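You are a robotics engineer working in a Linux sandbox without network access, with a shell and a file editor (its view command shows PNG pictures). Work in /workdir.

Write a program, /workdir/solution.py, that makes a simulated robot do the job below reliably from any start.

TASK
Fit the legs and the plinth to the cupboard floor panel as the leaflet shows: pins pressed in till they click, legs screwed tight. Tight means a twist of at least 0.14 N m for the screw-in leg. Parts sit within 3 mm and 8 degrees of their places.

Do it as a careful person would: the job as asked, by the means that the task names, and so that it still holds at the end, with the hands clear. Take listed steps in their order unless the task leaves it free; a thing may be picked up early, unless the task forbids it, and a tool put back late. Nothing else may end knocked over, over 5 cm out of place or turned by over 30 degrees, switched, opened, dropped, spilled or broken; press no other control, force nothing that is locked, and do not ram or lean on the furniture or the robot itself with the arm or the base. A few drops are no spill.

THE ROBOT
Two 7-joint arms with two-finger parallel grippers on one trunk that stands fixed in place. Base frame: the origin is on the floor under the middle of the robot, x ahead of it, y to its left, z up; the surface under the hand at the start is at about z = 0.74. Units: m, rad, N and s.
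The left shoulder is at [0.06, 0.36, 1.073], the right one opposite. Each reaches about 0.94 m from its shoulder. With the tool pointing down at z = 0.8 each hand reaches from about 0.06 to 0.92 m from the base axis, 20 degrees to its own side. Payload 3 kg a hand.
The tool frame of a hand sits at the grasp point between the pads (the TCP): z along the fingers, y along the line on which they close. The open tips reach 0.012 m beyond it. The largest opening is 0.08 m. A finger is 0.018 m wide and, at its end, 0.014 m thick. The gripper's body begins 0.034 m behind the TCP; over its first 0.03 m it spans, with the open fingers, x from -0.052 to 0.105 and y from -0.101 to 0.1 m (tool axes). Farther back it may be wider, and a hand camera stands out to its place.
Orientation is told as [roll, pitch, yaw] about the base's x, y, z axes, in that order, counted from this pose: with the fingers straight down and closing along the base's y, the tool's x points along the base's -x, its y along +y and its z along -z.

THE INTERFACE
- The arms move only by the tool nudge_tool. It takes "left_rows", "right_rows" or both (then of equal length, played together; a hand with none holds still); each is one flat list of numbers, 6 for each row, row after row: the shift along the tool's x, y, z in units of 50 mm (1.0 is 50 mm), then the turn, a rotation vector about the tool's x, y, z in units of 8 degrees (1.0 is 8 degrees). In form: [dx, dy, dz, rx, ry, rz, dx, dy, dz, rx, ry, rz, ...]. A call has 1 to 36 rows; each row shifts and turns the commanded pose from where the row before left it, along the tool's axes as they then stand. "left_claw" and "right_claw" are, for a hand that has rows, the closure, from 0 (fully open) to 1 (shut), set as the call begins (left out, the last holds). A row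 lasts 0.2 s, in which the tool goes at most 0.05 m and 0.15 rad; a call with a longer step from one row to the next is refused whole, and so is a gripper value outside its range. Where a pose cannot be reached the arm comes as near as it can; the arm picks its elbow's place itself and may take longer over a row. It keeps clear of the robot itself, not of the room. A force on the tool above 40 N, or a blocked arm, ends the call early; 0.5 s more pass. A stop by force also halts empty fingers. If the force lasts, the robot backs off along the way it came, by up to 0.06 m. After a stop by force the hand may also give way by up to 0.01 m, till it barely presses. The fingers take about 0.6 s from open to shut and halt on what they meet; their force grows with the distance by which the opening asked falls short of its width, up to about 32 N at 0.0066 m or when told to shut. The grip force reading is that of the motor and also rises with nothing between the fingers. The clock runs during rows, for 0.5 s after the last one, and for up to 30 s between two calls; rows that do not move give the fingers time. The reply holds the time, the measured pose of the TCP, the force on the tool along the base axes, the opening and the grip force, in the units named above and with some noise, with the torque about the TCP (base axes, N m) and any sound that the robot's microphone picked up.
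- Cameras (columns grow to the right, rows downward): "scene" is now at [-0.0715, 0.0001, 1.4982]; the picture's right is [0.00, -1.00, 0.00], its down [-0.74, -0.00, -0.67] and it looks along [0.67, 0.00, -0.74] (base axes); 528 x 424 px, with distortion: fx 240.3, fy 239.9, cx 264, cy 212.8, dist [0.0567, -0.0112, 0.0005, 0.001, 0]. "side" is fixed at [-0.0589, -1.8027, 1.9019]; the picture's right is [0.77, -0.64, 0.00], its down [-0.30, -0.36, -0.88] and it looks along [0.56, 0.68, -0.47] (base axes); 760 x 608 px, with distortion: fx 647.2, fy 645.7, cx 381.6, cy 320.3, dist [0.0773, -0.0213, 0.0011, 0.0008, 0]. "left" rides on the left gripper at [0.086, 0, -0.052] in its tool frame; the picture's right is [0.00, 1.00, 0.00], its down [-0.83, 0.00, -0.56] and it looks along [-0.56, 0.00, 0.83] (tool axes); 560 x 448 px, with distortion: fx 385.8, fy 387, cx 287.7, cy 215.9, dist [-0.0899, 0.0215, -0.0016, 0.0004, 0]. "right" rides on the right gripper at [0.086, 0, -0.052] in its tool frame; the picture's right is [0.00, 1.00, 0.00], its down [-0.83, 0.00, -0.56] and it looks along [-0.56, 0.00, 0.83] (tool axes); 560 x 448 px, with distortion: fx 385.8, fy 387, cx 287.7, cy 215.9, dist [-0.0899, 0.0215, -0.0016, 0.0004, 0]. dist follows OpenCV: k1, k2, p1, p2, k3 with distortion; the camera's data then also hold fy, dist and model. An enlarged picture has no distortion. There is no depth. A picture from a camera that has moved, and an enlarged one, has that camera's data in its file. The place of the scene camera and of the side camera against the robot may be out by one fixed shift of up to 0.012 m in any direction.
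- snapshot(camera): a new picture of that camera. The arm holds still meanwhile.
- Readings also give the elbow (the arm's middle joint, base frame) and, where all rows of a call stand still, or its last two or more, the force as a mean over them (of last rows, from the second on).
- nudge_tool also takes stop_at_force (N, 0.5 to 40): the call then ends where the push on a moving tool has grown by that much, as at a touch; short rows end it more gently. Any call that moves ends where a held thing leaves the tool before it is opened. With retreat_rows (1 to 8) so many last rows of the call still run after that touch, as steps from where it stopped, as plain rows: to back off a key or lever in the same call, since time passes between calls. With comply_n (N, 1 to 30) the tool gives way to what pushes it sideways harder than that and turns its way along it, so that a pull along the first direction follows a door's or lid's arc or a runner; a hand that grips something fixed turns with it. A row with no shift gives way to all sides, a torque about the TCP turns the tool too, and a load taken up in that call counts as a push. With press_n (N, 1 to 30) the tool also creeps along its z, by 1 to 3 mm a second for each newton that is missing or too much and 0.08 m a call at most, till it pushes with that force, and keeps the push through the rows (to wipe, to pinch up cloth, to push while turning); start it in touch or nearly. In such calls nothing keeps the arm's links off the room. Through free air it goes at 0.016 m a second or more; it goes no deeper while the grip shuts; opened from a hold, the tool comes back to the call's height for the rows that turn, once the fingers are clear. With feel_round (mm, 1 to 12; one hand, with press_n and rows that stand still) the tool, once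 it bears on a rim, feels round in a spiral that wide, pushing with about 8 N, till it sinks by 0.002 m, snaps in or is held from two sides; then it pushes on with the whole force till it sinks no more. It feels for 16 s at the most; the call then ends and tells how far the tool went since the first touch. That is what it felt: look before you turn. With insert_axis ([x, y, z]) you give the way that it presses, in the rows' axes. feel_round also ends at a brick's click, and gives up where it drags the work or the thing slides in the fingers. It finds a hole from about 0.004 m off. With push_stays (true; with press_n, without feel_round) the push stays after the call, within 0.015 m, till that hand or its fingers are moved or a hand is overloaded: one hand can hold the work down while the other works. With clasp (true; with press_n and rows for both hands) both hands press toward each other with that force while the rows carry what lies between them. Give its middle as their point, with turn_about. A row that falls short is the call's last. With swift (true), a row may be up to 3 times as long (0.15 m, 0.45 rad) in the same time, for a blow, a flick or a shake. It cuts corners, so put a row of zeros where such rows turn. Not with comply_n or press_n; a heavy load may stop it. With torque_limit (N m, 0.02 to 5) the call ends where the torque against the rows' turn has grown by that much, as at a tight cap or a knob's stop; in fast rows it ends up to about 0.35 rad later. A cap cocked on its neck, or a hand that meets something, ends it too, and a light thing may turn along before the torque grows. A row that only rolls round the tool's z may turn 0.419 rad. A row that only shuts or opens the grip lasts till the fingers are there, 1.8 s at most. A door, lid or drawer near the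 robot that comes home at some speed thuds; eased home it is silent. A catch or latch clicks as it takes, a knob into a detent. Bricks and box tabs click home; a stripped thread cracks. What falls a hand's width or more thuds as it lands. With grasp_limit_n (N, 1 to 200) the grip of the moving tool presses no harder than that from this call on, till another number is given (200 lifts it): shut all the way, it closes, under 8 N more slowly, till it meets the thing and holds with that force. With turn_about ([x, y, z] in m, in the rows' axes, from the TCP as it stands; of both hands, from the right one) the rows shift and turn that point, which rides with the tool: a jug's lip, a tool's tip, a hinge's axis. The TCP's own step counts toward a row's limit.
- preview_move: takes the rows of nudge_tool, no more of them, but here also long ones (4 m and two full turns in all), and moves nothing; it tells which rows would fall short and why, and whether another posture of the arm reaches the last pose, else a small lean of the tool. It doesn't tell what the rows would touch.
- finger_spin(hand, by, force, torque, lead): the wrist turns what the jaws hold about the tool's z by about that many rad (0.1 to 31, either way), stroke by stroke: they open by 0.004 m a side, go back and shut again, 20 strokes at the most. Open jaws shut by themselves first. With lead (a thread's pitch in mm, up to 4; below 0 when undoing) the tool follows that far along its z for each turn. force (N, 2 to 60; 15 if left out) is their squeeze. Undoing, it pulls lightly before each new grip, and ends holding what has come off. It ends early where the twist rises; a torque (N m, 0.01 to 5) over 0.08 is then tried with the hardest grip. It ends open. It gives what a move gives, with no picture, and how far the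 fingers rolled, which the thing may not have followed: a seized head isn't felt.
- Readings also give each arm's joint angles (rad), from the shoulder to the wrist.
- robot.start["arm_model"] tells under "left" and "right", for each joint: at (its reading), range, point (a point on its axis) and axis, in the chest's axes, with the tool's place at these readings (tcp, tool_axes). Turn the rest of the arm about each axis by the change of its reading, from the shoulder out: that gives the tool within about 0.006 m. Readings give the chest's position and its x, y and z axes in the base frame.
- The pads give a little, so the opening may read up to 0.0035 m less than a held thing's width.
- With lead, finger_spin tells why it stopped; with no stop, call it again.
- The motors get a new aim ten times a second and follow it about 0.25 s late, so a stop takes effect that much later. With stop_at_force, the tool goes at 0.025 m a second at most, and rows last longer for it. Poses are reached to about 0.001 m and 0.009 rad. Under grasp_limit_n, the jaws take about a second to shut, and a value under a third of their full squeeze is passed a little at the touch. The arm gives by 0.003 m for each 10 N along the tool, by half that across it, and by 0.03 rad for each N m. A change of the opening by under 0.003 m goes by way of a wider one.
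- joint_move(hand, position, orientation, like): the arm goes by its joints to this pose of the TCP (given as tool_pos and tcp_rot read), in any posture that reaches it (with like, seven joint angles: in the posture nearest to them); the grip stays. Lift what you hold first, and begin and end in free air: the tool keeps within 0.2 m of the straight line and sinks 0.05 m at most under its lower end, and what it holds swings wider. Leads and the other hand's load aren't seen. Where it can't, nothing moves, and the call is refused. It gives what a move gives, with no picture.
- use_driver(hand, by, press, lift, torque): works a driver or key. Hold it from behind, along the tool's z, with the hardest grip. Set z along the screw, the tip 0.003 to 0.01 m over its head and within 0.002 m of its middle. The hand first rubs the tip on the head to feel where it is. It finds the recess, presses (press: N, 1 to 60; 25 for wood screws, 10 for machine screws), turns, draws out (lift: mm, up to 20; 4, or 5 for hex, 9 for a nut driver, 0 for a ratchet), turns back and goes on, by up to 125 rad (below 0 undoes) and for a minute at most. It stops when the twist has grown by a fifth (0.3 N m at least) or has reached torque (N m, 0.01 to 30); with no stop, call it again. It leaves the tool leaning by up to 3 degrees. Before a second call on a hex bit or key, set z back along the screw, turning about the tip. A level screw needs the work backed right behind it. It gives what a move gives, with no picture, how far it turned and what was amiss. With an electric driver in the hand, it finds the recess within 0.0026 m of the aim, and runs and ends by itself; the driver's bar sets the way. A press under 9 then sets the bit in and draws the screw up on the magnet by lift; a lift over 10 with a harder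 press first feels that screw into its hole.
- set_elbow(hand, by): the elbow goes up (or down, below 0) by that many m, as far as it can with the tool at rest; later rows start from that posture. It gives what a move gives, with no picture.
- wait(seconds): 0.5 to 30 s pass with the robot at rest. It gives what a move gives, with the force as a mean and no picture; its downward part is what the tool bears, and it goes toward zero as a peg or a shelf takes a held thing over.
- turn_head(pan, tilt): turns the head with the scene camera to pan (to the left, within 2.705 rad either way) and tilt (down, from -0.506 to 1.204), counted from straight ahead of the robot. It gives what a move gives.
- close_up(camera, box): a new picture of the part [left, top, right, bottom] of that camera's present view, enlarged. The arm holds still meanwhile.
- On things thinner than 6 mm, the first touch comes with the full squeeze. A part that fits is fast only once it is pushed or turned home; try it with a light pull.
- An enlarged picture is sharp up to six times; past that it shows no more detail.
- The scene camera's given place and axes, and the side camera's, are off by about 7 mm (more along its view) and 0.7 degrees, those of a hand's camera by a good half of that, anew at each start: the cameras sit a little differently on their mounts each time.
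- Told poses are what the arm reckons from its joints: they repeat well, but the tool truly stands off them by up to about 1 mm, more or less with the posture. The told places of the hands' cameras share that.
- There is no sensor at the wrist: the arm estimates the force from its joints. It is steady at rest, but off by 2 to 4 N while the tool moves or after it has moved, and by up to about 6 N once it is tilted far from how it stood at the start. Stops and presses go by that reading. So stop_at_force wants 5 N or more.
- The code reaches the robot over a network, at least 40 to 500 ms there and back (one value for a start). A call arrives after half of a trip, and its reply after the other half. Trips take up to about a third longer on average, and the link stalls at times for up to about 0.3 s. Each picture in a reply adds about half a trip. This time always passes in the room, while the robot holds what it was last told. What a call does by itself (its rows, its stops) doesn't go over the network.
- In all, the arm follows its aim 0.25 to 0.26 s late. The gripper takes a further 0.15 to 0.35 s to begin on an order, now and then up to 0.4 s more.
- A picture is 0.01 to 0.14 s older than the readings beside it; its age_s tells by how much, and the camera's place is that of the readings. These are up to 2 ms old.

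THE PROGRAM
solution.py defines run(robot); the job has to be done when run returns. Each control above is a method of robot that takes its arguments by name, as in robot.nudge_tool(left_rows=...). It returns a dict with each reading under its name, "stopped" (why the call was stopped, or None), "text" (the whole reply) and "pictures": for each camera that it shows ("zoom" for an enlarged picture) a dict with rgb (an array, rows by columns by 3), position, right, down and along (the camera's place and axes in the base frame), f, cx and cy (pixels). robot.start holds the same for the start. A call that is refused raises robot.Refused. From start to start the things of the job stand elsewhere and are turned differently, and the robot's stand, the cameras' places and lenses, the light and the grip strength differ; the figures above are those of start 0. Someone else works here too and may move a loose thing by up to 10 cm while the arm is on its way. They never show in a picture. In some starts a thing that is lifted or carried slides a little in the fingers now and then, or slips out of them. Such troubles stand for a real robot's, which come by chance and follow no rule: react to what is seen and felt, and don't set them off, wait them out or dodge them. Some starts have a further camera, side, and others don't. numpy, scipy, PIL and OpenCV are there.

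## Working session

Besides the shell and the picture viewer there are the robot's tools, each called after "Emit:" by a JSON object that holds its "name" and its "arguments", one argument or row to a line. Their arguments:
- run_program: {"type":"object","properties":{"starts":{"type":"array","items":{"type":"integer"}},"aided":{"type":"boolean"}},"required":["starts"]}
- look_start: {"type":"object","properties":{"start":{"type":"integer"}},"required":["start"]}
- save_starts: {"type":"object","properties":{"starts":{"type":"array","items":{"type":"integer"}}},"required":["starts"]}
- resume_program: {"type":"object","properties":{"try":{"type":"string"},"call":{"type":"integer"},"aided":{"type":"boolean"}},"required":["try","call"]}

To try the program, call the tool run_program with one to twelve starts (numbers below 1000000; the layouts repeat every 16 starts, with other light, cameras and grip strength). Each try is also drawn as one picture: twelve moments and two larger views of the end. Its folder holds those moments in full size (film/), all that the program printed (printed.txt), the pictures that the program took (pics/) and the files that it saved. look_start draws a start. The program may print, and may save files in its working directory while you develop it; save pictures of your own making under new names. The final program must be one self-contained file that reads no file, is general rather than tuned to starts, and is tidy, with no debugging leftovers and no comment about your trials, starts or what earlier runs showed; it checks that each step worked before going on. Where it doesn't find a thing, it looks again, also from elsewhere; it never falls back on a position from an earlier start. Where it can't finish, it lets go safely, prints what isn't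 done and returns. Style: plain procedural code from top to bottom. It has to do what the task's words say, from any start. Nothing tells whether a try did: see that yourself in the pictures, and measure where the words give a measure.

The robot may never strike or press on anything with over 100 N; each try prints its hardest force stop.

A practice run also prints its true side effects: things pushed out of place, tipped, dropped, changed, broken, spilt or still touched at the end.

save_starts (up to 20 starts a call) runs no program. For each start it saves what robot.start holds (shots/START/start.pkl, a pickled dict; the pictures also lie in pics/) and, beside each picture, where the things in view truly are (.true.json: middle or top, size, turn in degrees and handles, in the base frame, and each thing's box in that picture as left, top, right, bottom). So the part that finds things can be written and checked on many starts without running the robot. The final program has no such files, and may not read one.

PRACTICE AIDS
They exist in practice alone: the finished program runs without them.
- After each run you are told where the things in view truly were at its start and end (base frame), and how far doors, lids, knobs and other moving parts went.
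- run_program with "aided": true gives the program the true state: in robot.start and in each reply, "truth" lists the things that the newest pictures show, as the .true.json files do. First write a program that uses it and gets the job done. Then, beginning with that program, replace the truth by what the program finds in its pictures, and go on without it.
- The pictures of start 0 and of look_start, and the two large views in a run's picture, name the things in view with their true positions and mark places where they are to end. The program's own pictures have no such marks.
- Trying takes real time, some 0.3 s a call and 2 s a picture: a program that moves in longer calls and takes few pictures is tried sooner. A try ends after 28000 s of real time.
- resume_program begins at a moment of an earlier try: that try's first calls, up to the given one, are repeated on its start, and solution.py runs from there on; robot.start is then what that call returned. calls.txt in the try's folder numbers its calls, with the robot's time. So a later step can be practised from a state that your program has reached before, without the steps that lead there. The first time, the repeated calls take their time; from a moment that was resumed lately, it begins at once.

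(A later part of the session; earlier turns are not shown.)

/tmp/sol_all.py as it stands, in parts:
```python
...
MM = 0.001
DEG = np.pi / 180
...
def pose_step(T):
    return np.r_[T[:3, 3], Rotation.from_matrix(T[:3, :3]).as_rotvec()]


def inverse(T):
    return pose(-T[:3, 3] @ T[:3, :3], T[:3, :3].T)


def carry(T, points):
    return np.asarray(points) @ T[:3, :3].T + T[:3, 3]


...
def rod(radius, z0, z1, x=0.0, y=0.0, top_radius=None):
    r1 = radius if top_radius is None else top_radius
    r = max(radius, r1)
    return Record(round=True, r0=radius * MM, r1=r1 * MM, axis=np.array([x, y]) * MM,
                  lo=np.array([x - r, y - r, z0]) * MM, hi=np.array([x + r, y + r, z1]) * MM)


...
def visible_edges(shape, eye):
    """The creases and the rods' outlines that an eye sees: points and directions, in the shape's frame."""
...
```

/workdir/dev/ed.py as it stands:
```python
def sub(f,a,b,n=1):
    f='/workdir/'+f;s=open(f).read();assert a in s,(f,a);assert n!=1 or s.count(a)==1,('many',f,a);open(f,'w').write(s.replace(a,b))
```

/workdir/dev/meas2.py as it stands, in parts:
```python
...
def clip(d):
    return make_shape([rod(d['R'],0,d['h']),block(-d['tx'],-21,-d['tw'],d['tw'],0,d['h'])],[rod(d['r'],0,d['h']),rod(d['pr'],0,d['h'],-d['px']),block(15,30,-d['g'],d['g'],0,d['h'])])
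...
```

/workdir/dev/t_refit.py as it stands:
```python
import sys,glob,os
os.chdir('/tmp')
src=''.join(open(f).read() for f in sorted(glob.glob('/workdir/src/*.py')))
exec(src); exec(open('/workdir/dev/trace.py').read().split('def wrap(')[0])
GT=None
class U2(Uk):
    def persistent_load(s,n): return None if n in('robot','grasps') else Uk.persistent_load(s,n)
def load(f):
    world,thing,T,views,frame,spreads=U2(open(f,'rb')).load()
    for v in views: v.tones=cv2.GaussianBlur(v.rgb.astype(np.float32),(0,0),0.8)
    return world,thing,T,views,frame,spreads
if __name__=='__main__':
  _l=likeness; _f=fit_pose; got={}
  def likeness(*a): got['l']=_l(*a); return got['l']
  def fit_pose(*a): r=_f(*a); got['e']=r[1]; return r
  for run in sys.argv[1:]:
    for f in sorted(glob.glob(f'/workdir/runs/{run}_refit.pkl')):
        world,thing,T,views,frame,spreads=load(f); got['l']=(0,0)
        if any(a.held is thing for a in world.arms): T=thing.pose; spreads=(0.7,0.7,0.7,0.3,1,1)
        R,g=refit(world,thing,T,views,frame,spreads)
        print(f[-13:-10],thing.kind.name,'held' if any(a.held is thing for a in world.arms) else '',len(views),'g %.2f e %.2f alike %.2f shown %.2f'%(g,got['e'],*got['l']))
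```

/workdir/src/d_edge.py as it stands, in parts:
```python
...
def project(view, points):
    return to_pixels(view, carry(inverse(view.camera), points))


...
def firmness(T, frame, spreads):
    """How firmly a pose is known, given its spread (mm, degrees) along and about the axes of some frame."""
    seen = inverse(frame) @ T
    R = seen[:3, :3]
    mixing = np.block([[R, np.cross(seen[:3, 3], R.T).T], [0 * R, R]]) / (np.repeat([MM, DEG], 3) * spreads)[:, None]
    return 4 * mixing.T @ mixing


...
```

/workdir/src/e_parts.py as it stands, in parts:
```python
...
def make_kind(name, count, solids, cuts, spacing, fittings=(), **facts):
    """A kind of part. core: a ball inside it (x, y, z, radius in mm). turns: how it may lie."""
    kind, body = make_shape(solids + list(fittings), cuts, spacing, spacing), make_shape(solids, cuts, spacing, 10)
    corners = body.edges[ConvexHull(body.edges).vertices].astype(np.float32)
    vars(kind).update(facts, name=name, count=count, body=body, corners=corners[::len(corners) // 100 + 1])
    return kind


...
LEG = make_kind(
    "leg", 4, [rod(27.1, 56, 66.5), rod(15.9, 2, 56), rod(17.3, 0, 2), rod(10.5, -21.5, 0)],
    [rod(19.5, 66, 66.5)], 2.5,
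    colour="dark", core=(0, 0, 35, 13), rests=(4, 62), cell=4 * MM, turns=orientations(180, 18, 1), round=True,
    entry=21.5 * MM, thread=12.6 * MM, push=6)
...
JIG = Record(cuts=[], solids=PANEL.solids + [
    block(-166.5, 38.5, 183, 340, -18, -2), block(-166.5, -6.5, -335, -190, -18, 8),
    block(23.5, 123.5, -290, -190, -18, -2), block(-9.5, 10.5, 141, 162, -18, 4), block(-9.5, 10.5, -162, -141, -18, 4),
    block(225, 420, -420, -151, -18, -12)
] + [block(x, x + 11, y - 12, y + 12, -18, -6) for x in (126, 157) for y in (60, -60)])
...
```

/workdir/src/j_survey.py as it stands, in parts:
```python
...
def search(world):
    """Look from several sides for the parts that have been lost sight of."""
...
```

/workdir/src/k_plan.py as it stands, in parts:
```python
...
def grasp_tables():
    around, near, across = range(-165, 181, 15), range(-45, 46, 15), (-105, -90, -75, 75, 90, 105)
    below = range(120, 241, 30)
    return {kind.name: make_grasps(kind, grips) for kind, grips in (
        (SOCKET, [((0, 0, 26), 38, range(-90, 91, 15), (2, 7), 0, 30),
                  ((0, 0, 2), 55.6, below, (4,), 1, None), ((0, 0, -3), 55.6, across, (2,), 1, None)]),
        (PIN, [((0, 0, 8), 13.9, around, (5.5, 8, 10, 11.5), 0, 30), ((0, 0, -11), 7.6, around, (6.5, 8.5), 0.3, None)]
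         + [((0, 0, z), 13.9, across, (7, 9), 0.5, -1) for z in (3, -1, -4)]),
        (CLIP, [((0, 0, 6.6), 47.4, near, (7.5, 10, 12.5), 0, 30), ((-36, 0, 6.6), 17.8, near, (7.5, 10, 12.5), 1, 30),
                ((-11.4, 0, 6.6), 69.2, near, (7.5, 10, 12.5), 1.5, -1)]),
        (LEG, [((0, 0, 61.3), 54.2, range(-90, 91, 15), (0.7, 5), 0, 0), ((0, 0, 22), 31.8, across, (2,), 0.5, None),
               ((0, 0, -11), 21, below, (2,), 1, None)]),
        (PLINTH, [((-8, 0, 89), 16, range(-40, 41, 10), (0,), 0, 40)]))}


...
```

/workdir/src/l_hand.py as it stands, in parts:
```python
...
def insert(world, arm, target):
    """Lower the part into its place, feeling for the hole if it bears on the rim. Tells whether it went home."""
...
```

View /workdir/v/o.png

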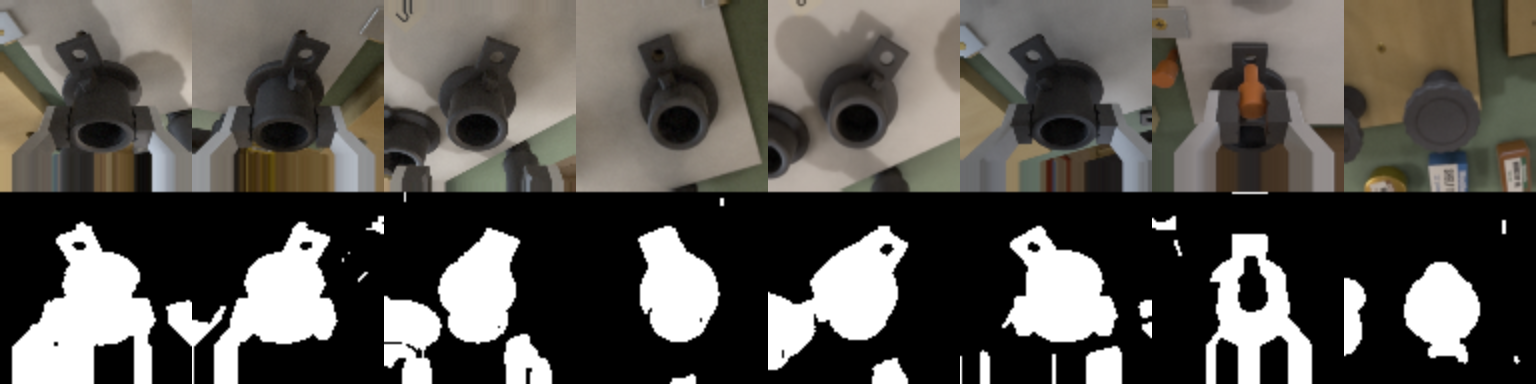

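View /workdir/v/a.png

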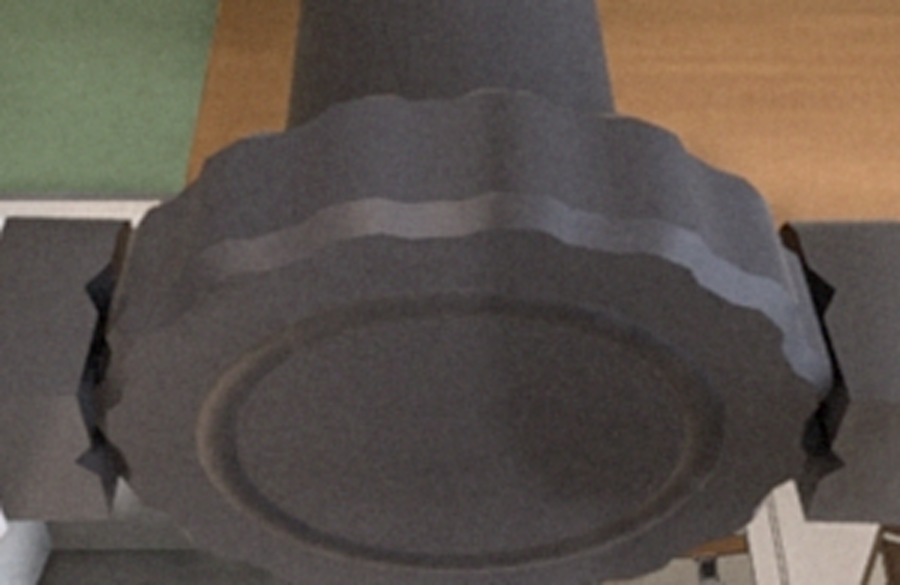

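```bash
cd /workdir/dev; cat > /tmp/v.py <<'EOF'
import sys; sys.argv=['x']
__name__='x'
exec(open('/workdir/dev/t_refit.py').read())
data=[load(f'/workdir/runs/017_start24/dbg/{n}_refit.pkl') for n in (404,436,484,526,579,471)]
def mk(r,z0,zc,z1,rt,ri):
    return make_kind("leg", 4, [rod(r, z0, zc), rod(r,zc,z1,top_radius=rt), rod(15.9, 2, z0), rod(17.3, 0, 2), rod(10.5, -21.5, 0)], [rod(ri, z1-0.5, z1)] if ri else [], 2.5, colour="dark")
def score(K,show=False):
    out=[];ims=[]
    for world,thing,T,views,frame,spreads in data:
        held=any(a.held is thing for a in world.arms)
        T0=thing.pose; fr=views[0].tool if held else T0
        R,e=fit_pose(K,T0,views,(2.5,1.5,1,0.7),[(JIG,np.eye(4))],firmness(T0,fr,(0.7,0.7,0.7,0.3,1,1))); out.append(e)
        if show:
            v=views[0]; im=(255*np.clip(v.rgb[...,::-1]/140.,0,1)**(1/1.2)).astype('uint8'); im=cv2.resize(im,None,fx=2,fy=2,interpolation=cv2.INTER_CUBIC)
            p,w=visible_edges(K,(inverse(R)@v.camera)[:3,3])
            for u in project(v,carry(R,p)): cv2.circle(im,(int(u[0]*2+1),int(u[1]*2+1)),1,(0,255,255),-1)
            ims.append(im[280:,270:860]); print(pose_step(inverse(fr)@R@inverse(T0)@fr)/np.repeat([MM,DEG],3))
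    if show: cv2.imwrite('/workdir/v/o.png',np.hstack(ims[:3]))
    return out
print(np.round(score(LEG),2).tolist())
p=[27.0,56,64.5,66.5,25.3,20.2]; best=np.mean(score(mk(*p)))
for st in (1,0.5,0.5,0.25):
  for i in range(6):
    for d in (st,-st):
        q=list(p); q[i]+=d; s=np.mean(score(mk(*q)))
        if s>best: best,p=s,q
  print(p,round(best,3))
print(np.round(score(mk(*p),True),2).tolist())
EOF
OMP_NUM_THREADS=1 python /tmp/v.py
```

```text
[0.49, 0.53, 0.49, 0.51, 0.47, 0.44]
[28.0, 56, 64.5, 66.5, 26.3, 20.2] 0.6
[27.5, 56, 64.5, 66.5, 26.3, 20.2] 0.606
[27.5, 56, 64.5, 66.5, 26.3, 20.2] 0.606
[27.5, 56, 64.5, 66.5, 26.05, 19.95] 0.61
[ 0.1  0.1 -0.6  0.1  0.1 -0. ]
[ 0.1  0.1 -0.6  0.   0.5  0. ]
[ 0.5  0.  -0.6  0.  -0.4  0. ]
[ 0.5  0.2 -0.9  0.2  0.1 -0. ]
[ 0.1 -0.1 -0.6 -0.   0.4  0. ]
[ 0.2  0.   0.9 -0.   0.1 -0. ]
[0.63, 0.64, 0.62, 0.64, 0.62, 0.51]
```

View /workdir/v/o.png

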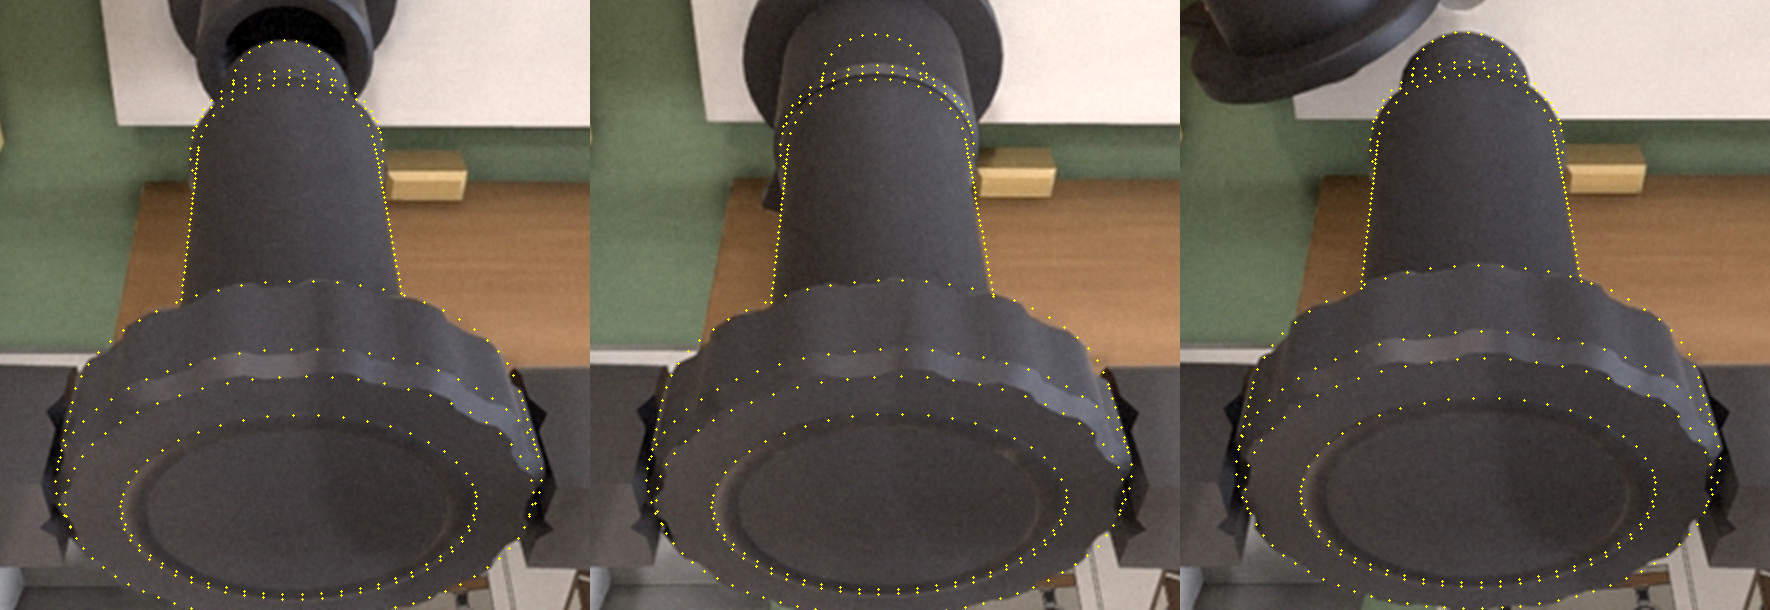

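```bash
cd /workdir; cat > /tmp/e.py <<'EOF'
import sys; sys.path.insert(0,'/workdir/dev')
from ed import sub
sub('src/e_parts.py','''[rod(27.1, 56, 66.5), rod(15.9, 2, 56), rod(17.3, 0, 2), rod(10.5, -21.5, 0)],
    [rod(19.5, 66, 66.5)], 2.5,''','''[rod(27.3, 56, 64.5), rod(27.3, 64.5, 66.5, top_radius=25.8), rod(15.9, 2, 56), rod(17.3, 0, 2),
               rod(10.5, -21.5, 0)], [rod(19.3, 66, 66.5)], 2.5,''')
sub('src/k_plan.py','((0, 0, 61.3), 54.2,','((0, 0, 61.3), 54.6,')
EOF
python /tmp/e.py; grep '^    #' runs/017_start24/log.txt | python -c "
import sys,re
for l in sys.stdin:
    m=re.search(r'\((\S+),(\S+),(\S+) t(\S+) y(\S+)\) F \[(.*?)\]',l)
    F=[float(x) for x in m.group(6).split()]
    if (float(m.group(1))>150 and int(l.split()[0][1:])>60) or 'out of reach' in l: print(l[:150].rstrip())
" | grep -v 'stop_at\|rows=[12] ' | tail -32
```

```text
    #161 376s r nudge_ rows=17 claw=0.74 (153.3,-367.7,127.9 t0.2 y80.2) F [ 1.1  0.2 -1.3] o20.8
    #163 378s r nudge_ rows=6 (154.4,-368.4,58.6 t0.2 y80.1) F [ 1.2 -0.1 -0.6] o20.8
    #170 387s r nudge_ rows=4 (154.1,-369.0,75.6 t0.1 y80.1) F [0. 0. 0.] o12.5
    #185 426s r nudge_ rows=9 claw=0.74 (184.5,-220.7,128.6 t0.3 y150.1) F [1. 0. 0.] o20.8
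    #187 428s r nudge_ rows=6 (184.4,-220.9,58.8 t0.3 y150.1) F [ 1.  -0.8 -0.4] o20.8
    #194 438s r nudge_ rows=4 (184.9,-220.7,76.8 t0.5 y149.6) F [ 1.6  0.8 -0.5] o12.4
    #285 636s l nudge_ rows=15 claw=0.32 (205.9,277.9,113.3 t0.1 y126.0) F [-1.8 -1.7 -0.7] o54.6
    #288 639s l nudge_ rows=5 (207.1,277.4,159.3 t0.0 y126.0) F [-0.6 -1.1  0.7] o54.6
    #290 645s l nudge_ rows=18 claw=0.0 (241.8,310.1,208.0 t12.0 y30.1) F [-0.8 -1.6 -0.1] o79.6
    #292 650s l nudge_ rows=22 claw=0.0 (171.8,308.8,207.8 t12.1 y150.0) F [ 0.1 -0.4 -0.1] o79.6
    #294 656s l nudge_ rows=22 claw=0.0 (208.2,248.9,207.7 t12.2 y-90.0) F [-0.4 -1.3 -0.5] o79.6
    #336 738s l nudge_ rows=12 claw=0.32 (211.4,260.6,111.7 t0.1 y-143.3) F [ 1.  -1.3 -1.1] o54.5
    #338 740s l nudge_ rows=6 (212.4,260.8,41.8 t0.0 y-143.8) F [-1.  -1.2 -0.8] o54.5
    #346 751s l nudge_ rows=4 (211.6,260.5,59.6 t0.6 y-143.8) F [ 0.8 -1.1  0.4] o46.5
    #348 754s l nudge_ rows=10 (169.0,273.7,11.4 t0.4 y169.9) F [ 0.5 -1.   1. ] o46.5
    #353 760s l nudge_ rows=6 (170.2,273.8,41.5 t0.6 y170.0) F [ 0.2 -0.7 -0.9] o54.5
    #355 765s l nudge_ rows=15 claw=0.32 (170.5,274.2,112.1 t0.1 y-110.0) F [-0.6 -0.2 -1.1] o54.5
    #357 767s l nudge_ rows=6 (171.0,274.5,42.3 t0.1 y-110.1) F [-0.4 -0.7  0. ] o54.5
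    #365 778s l nudge_ rows=4 (170.1,274.1,59.0 t0.3 y-109.6) F [ 0.2 -1.2 -0.6] o46.5
    #564 1488s r nudge_ rows=36 claw=0.0 (168.7,-170.7,196.8 t0.2 y-30.0) F [0.4 1.6 0.3] o80.0
```

View /workdir/runs/017_start24/film.png

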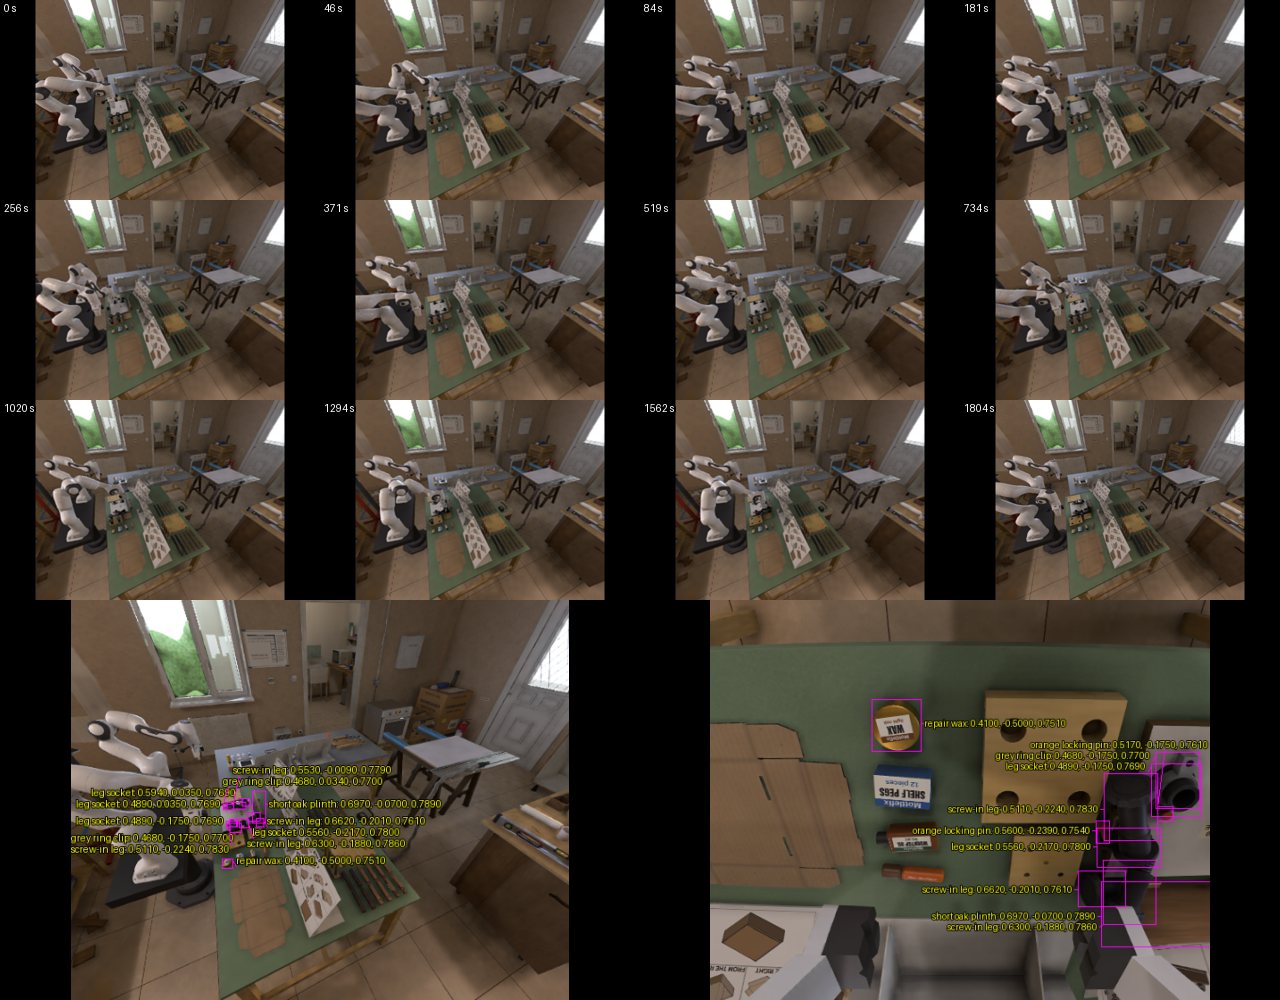

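```bash
cd /workdir; ls runs/017_start24/film | tr '\n' ' '; python - <<'EOF'
import cv2,glob,numpy as np
fs=sorted(glob.glob('/workdir/runs/017_start24/film/*.png'))
ims=[cv2.imread(f) for f in fs]; print([i.shape for i in ims][:2])
h,w=ims[0].shape[:2]
c=[cv2.resize(i[int(h*.28):int(h*.62),int(w*.2):int(w*.6)],(480,326),interpolation=cv2.INTER_CUBIC) for i in ims[:12]]
k=[0,4,5,6,7,8,10,11]
cv2.imwrite('/workdir/v/o.png',np.vstack([np.hstack([c[i] for i in k[:4]]),np.hstack([c[i] for i in k[4:]])]))
EOF
```

```text
00_0s.png 01_46s.png 02_84s.png 03_181s.png 04_256s.png 05_371s.png 06_519s.png 07_734s.png 08_1020s.png 09_1294s.png 10_1562s.png 11_1804s.png [(400, 640, 3), (400, 640, 3)]
```

View /workdir/v/o.png

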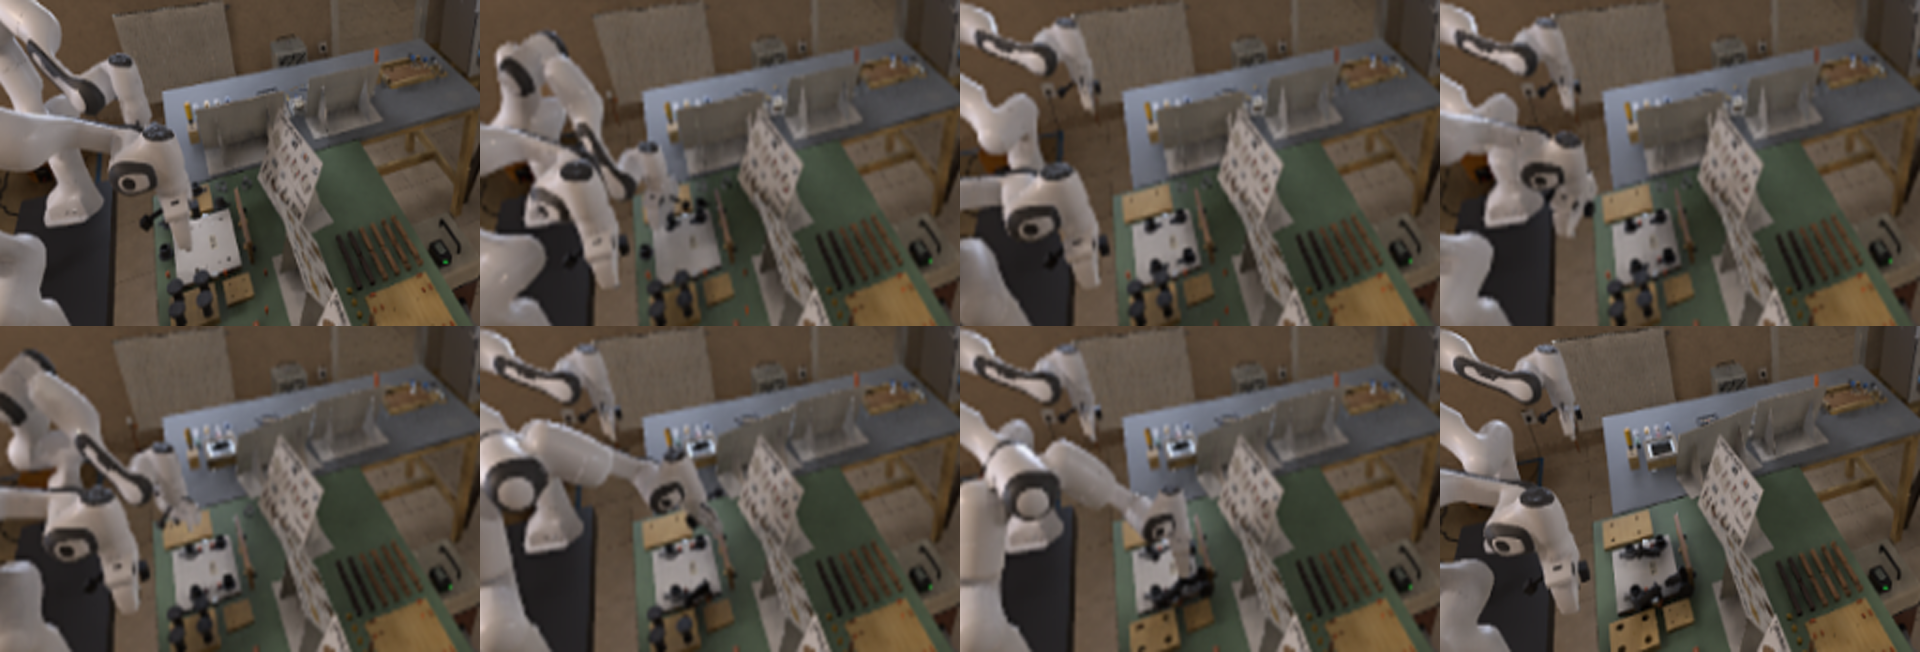

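```bash
cd /workdir; grep '^    #' runs/017_start24/log.txt | awk '{n=substr($1,2)+0} n>=284 && n<=336' | grep -v 'stop_at\|rows=[1-6] ' | cut -c1-125; grep CAL runs/017_start24/log.txt; ls shots | tr '\n' ' '; grep -l leaflet shots/*/pics/*.true.json | wc -l; python - <<'EOF'
import json,glob
names=set()
for f in glob.glob('/workdir/shots/*/pics/*.true.json'):
    d=json.load(open(f)); d=d if isinstance(d,list) else d.get('things',d)
    for t in d: names.add(t['name'] if isinstance(t,dict) else t)
print(names)
EOF
```

```text
    #284 632s r nudge_ rows=13 (-191.2,-348.7,292.3 t0.1 y179.7) F [ 0.9  1.3 -0.7] o19.5 
    #285 636s l nudge_ rows=15 claw=0.32 (205.9,277.9,113.3 t0.1 y126.0) F [-1.8 -1.7 -0.7] o54.6 
    #287 637s r wait seconds=0.5 (-191.2,-348.7,292.4 t0.1 y179.7) F [ 0.2  0.5 -0.1] o19.5 
    #289 640s r wait seconds=0.5 (-191.2,-348.8,292.4 t0.1 y179.7) F [ 0.1 -0.7 -0.2] o19.5 
    #290 645s l nudge_ rows=18 claw=0.0 (241.8,310.1,208.0 t12.0 y30.1) F [-0.8 -1.6 -0.1] o79.6 
    #292 650s l nudge_ rows=22 claw=0.0 (171.8,308.8,207.8 t12.1 y150.0) F [ 0.1 -0.4 -0.1] o79.6 
    #294 656s l nudge_ rows=22 claw=0.0 (208.2,248.9,207.7 t12.2 y-90.0) F [-0.4 -1.3 -0.5] o79.6 
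    #296 660s l nudge_ rows=8 claw=0.32 (92.2,316.2,114.5 t0.1 y-108.6) F [ 1.  -0.2 -2.1] o54.6 
    #300 664s r wait seconds=0.5 (-191.1,-348.7,292.4 t0.1 y179.7) F [ 0.2 -0.3  0.1] o19.5 
    #302 667s r wait seconds=0.5 (-191.1,-348.6,292.4 t0.1 y179.7) F [-0.1  0.2 -0.6] o19.5 
    #303 675s l nudge_ rows=34 claw=0.0 (130.9,325.3,208.4 t12.3 y29.7) F [ 0.5 -0.7 -0.3] o79.6 
    #305 680s l nudge_ rows=22 claw=0.0 (61.0,324.6,207.9 t11.8 y150.0) F [ 0.1 -0.8 -0.3] o79.6 
    #307 686s l nudge_ rows=22 claw=0.0 (97.1,264.6,208.3 t12.0 y-90.0) F [ 0.3 -0.3  0. ] o79.6 
    #309 696s l nudge_ rows=36 claw=0.32 (85.8,247.4,125.2 t1.5 y6.6) F [0.5 0.1 0.2] o54.6 
    #310 699s l nudge_ rows=8 claw=0.32 (84.2,244.7,113.4 t0.2 y-30.7) F [ 0.4 -0.2  0.2] o54.6 
    #321 719s l nudge_ rows=36 (-61.2,104.1,58.9 t0.3 y-140.2) F [ 0.4 -0.6  0.2] o46.4 
    #336 738s l nudge_ rows=12 claw=0.32 (211.4,260.6,111.7 t0.1 y-143.3) F [ 1.  -1.3 -1.1] o54.5 
CAL left 0.95 [-0.7  3.1 -0.2 -3.4  1.7  2.1] (542.0,-69.4,758.4 t0.0 y0.0)
CAL right 0.91 [-3.7 -1.9 -2.2  2.7  5.4 -6.5] (541.3,-70.0,758.4 t0.1 y0.0)
0 1 10 11 12 13 14 15 2 3 4 5 6 7 8 9 0
{'grey ring clip', 'short oak plinth', 'repair wax', 'oil bottle', 'peg carton', 'touch-up pen', 'orange locking pin', 'leg socket', 'screw-in leg'}
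```

```bash
cd /workdir; python - <<'EOF'
import cv2,glob,numpy as np,json
ims=[]
for s in (0,8,3,5):
    im=cv2.imread(f'/workdir/shots/{s}/pics/000_scene.png'); ims.append(cv2.resize(im[:300,:400],None,fx=1.2,fy=1.2))
cv2.imwrite('/workdir/v/o.png',np.hstack(ims))
EOF
```

```text
(no output)
```

View /workdir/v/o.png

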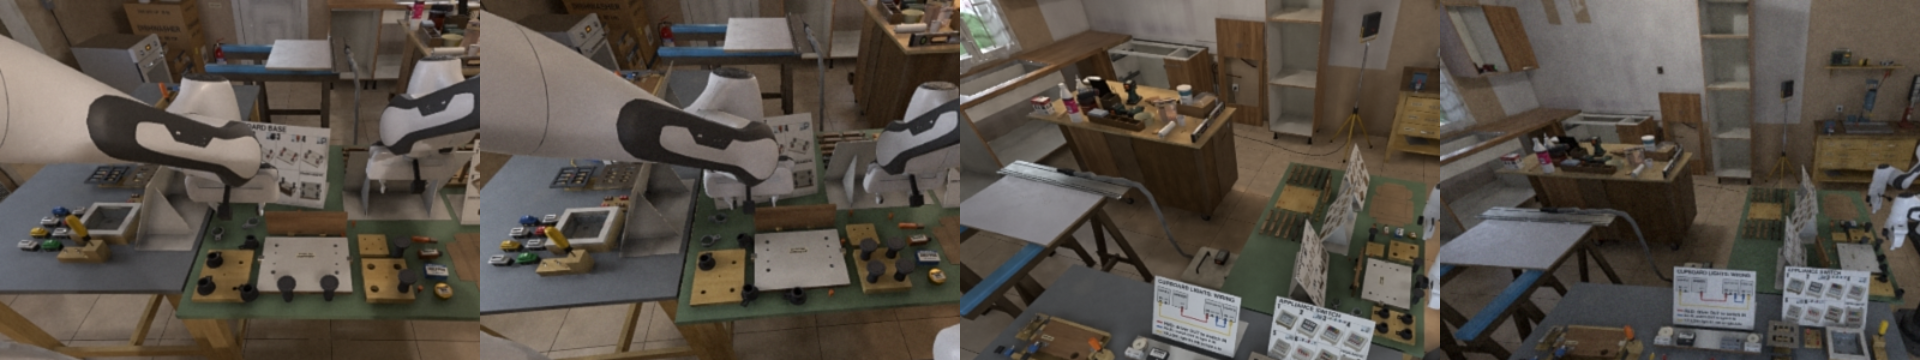

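```bash
cd /workdir; python - <<'EOF'
import cv2,glob,numpy as np,json
out=[]
for s,c,box in ((0,'scene',(80,90,400,290)),(3,'scene',(230,100,528,380)),(0,'side',(230,150,560,420))):
    im=cv2.imread(f'/workdir/shots/{s}/pics/000_{c}.png'); print(im.shape)
    x0,y0,x1,y1=box; k=2.0
    im=cv2.resize((255*(im[y0:y1,x0:x1]/255.)**.75).astype('uint8'),None,fx=k,fy=k,interpolation=cv2.INTER_CUBIC)
    for x in range((x0//20+1)*20,x1,20): cv2.putText(im,str(x),(int((x-x0)*k)-10,10),0,.33,(0,255,255)); cv2.line(im,(int((x-x0)*k),12),(int((x-x0)*k),18),(0,255,255))
    for y in range((y0//20+1)*20,y1,20): cv2.putText(im,str(y),(0,int((y-y0)*k)+3),0,.33,(0,255,255))
    out.append(np.pad(im,((0,560-im.shape[0]),(0,0),(0,0))))
cv2.imwrite('/workdir/v/o.png',np.hstack(out))
EOF
for s in 0 1 2 3 4 5 6 7 8 9 10 11 12 13 14 15; do python -c "
import json,os
d=json.load(open('/workdir/shots/$s/pics/000_scene.json')); print($s,[round(x,2) for x in d['position']], os.path.exists('/workdir/shots/$s/pics/000_side.png'),end='; ')"; done
```

```text
(424, 528, 3)
(424, 528, 3)
(608, 760, 3)
0 [-0.07, 0.0, 1.5] True; 1 [-0.07, -0.0, 1.5] True; 2 [-0.07, -0.01, 1.5] True; 3 [0.84, 1.24, 2.15] True; 4 [1.12, -1.99, 2.19] True; 5 [1.14, 1.66, 1.97] True; 6 [-0.07, 0.02, 1.5] True; 7 [-0.07, -0.0, 1.5] True; 8 [-0.07, -0.01, 1.49] True; 9 [-0.06, 0.01, 1.51] True; 10 [-0.07, -0.01, 1.5] True; 11 [0.59, -0.93, 2.22] True; 12 [-0.07, 0.01, 1.5] True; 13 [-0.08, -0.01, 1.49] True; 14 [0.96, -1.5, 1.94] True; 15 [-0.07, -0.0, 1.5] True; 
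```

View /workdir/v/o.png

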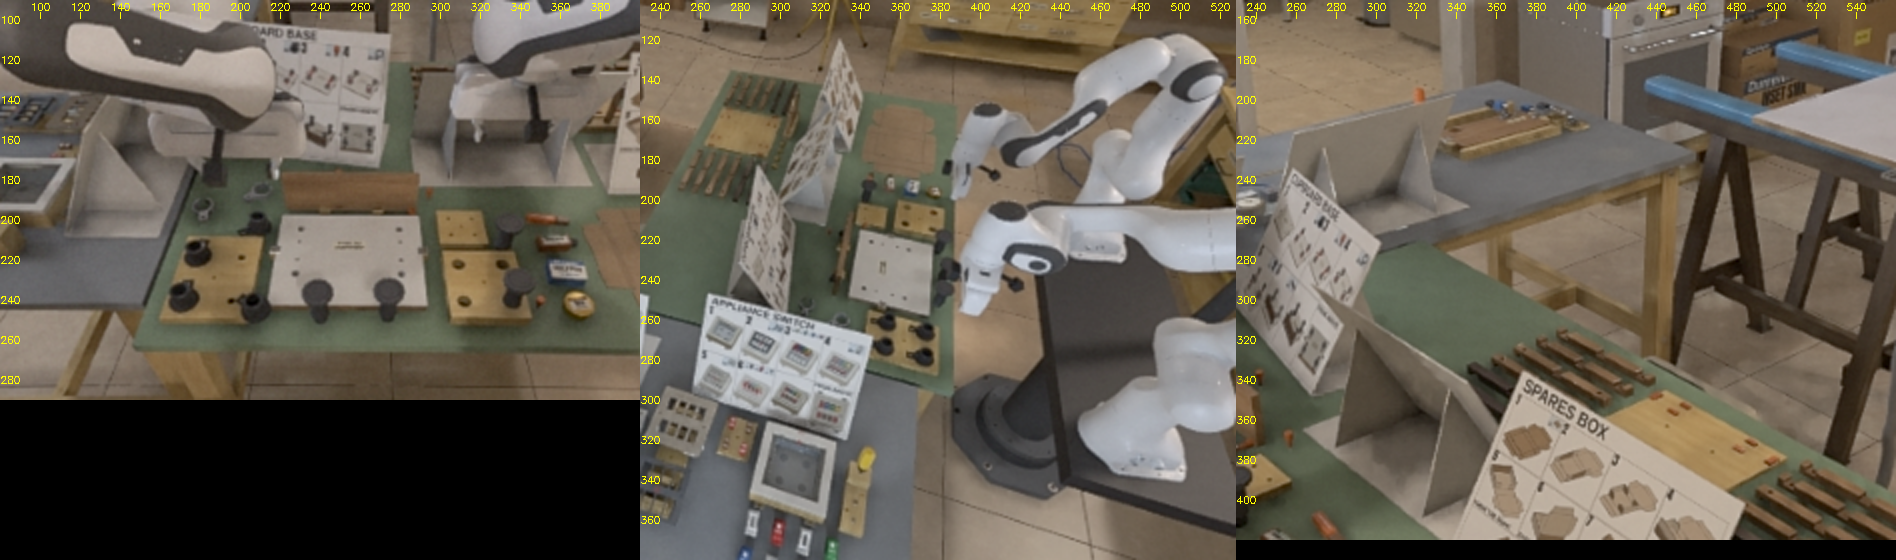

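```bash
cd /workdir/dev; cat > m_stands.py <<'EOF'
import cv2,json,numpy as np,glob,pickle
def cam(s,c):
    d=json.load(open(f'/workdir/shots/{s}/pics/000_{c}.json'))
    pl=None
    for f in glob.glob(f'/workdir/shots/{s}/pics/*.true.json'):
        t=json.load(open(f)); t=t if isinstance(t,list) else t['things']
        for x in t:
            if 'plinth' in x['name']: pl=np.array(x['middle'])
    org=pl-[0.1548-0.0,0,0.031]
    return d,org
def proj(s,c,P):
    d,org=cam(s,c); R=np.array([d['right'],d['down'],d['along']]); q=(np.array(P)/1000+org-d['position'])@R.T
    K=np.array([[d['f'],0,d['cx']],[0,d.get('fy',d['f']),d['cy']],[0,0,1]])
    return cv2.projectPoints(q,np.zeros(3),np.zeros(3),K,np.array(d.get('dist',[0]*5),float))[0][:,0]
def show(items,quads,k=3,size=(210,170)):
    out=[]
    for s,c,ctr in items:
        im=cv2.imread(f'/workdir/shots/{s}/pics/000_{c}.png'); u=proj(s,c,[ctr])[0]; x0,y0=int(u[0]-size[0]/2),int(u[1]-size[1]/2)
        im=cv2.warpAffine((255*(im/255.)**.75).astype('uint8'),np.array([[k,0,-k*x0+k/2-.5],[0,k,-k*y0+k/2-.5]]),(size[0]*k,size[1]*k),flags=cv2.INTER_CUBIC)
        for q in quads: cv2.polylines(im,[((proj(s,c,q)-[x0,y0]+.5)*k).astype(np.int32)],True,(0,255,255),1)
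        for x in range((x0//20+1)*20,x0+size[0],20): cv2.putText(im,str(x),(int((x-x0)*k)-10,10),0,.33,(0,0,255)); cv2.line(im,(int((x-x0)*k),12),(int((x-x0)*k),18),(0,0,255))
        for y in range((y0//20+1)*20,y0+size[1],20): cv2.putText(im,str(y),(0,int((y-y0)*k)+3),0,.33,(0,0,255))
        cv2.putText(im,f'{s}{c}',(30,40),0,.6,(0,255,255)); out.append(im)
    cv2.imwrite('/workdir/v/o.png',np.vstack([np.hstack(out[i:i+3]) for i in range(0,len(out),3)]))
panel=[[-136.5,-150,0],[103.5,-150,0],[103.5,150,0],[-136.5,150,0]]
if __name__=='__main__':
    C=[[30,570,-18],[370,570,-18],[370,460,215],[30,460,215]]
    B=[[400,-440,-18],[400,-140,-18],[290,-140,215],[290,-440,215]]
    show([(3,'scene',(200,150,60)),(5,'scene',(200,150,60)),(11,'scene',(200,100,60)),(14,'scene',(200,0,60)),(4,'scene',(200,0,60)),(0,'scene',(200,350,60))],[panel,C,B])
EOF
python m_stands.py
```

```text
Traceback (most recent call last):
  File "/workdir/dev/m_stands.py", line 29, in <module>
    show([(3,'scene',(200,150,60)),(5,'scene',(200,150,60)),(11,'scene',(200,100,60)),(14,'scene',(200,0,60)),(4,'scene',(200,0,60)),(0,'scene',(200,350,60))],[panel,C,B])
    ~~~~^^^^^^^^^^^^^^^^^^^^^^^^^^^^^^^^^^^^^^^^^^^^^^^^^^^^^^^^^^^^^^^^^^^^^^^^^^^^^^^^^^^^^^^^^^^^^^^^^^^^^^^^^^^^^^^^^^^^^^^^^^^^^^^^^^^^^^^^^^^^^^^^^^^^^^^^^^^^^^^^^^^
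  File "/workdir/dev/m_stands.py", line 18, in show
    im=cv2.imread(f'/workdir/shots/{s}/pics/000_{c}.png'); u=proj(s,c,[ctr])[0]; x0,y0=int(u[0]-size[0]/2),int(u[1]-size[1]/2)
                                                             ~~~~^^^^^^^^^^^
  File "/workdir/dev/m_stands.py", line 12, in proj
    d,org=cam(s,c); R=np.array([d['right'],d['down'],d['along']]); q=(np.array(P)/1000+org-d['position'])@R.T
          ~~~^^^^^
  File "/workdir/dev/m_stands.py", line 8, in cam
    if 'plinth' in x['name']: pl=np.array(x['middle'])
                                          ~^^^^^^^^^^
KeyError: 'middle'
```

View /workdir/v/o.png

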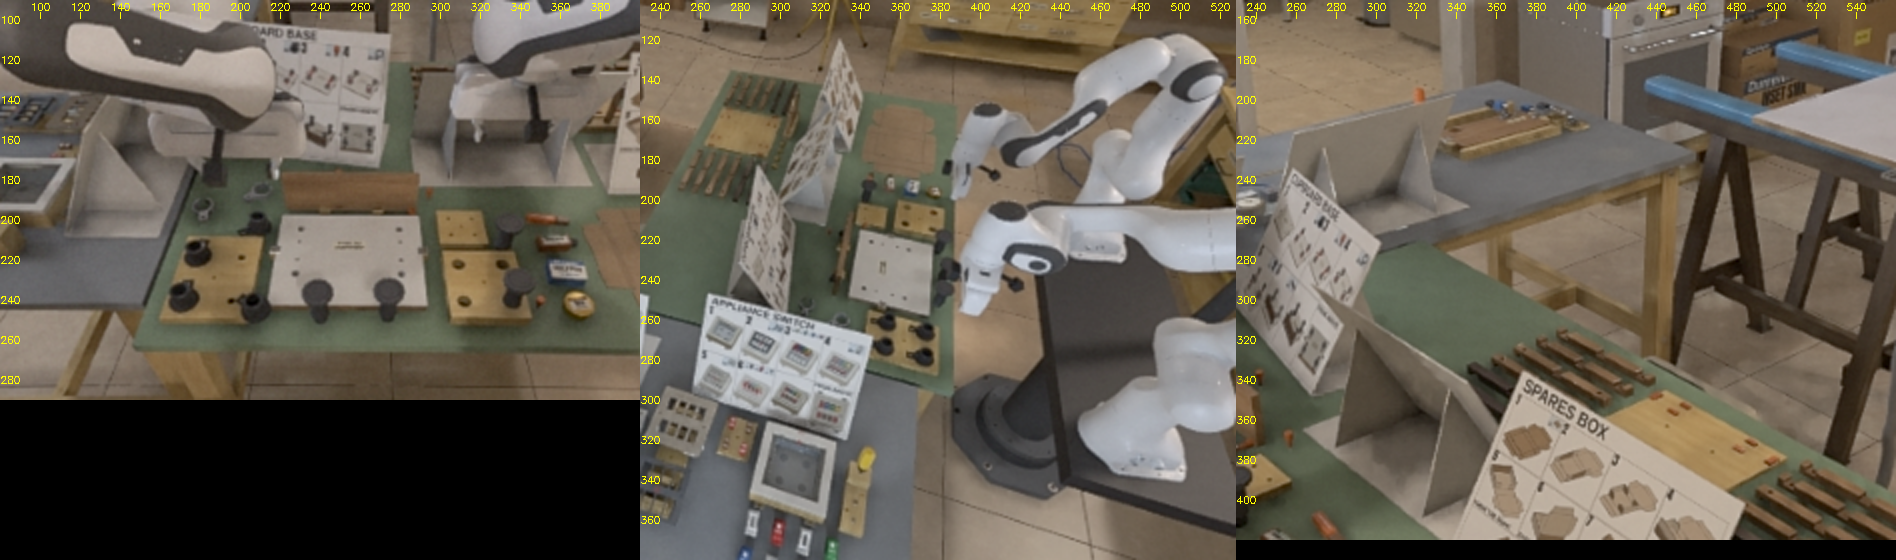

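```bash
cd /workdir/dev; python -c "
import json;t=json.load(open('/workdir/shots/3/pics/000_scene.true.json'));t=t if isinstance(t,list) else t['things'];print([x for x in t if 'plinth' in x['name']])" | cut -c1-300; sed -i "s/pl=np.array(x\['middle'\])/pl=np.array([v for k,v in x.items() if k.startswith(('middle','position','centre','pos'))][0])/" m_stands.py; python m_stands.py && echo ok
```

```text
[{'name': 'short oak plinth', 'centre': [0.797, -0.02, 0.789], 'size': [0.296, 0.034, 0.098], 'yaw': -90.0, 'tilt': 0, 'foot_top_z': [0.74, 0.838], 'box': [324, 206, 337, 248]}]
ok
```

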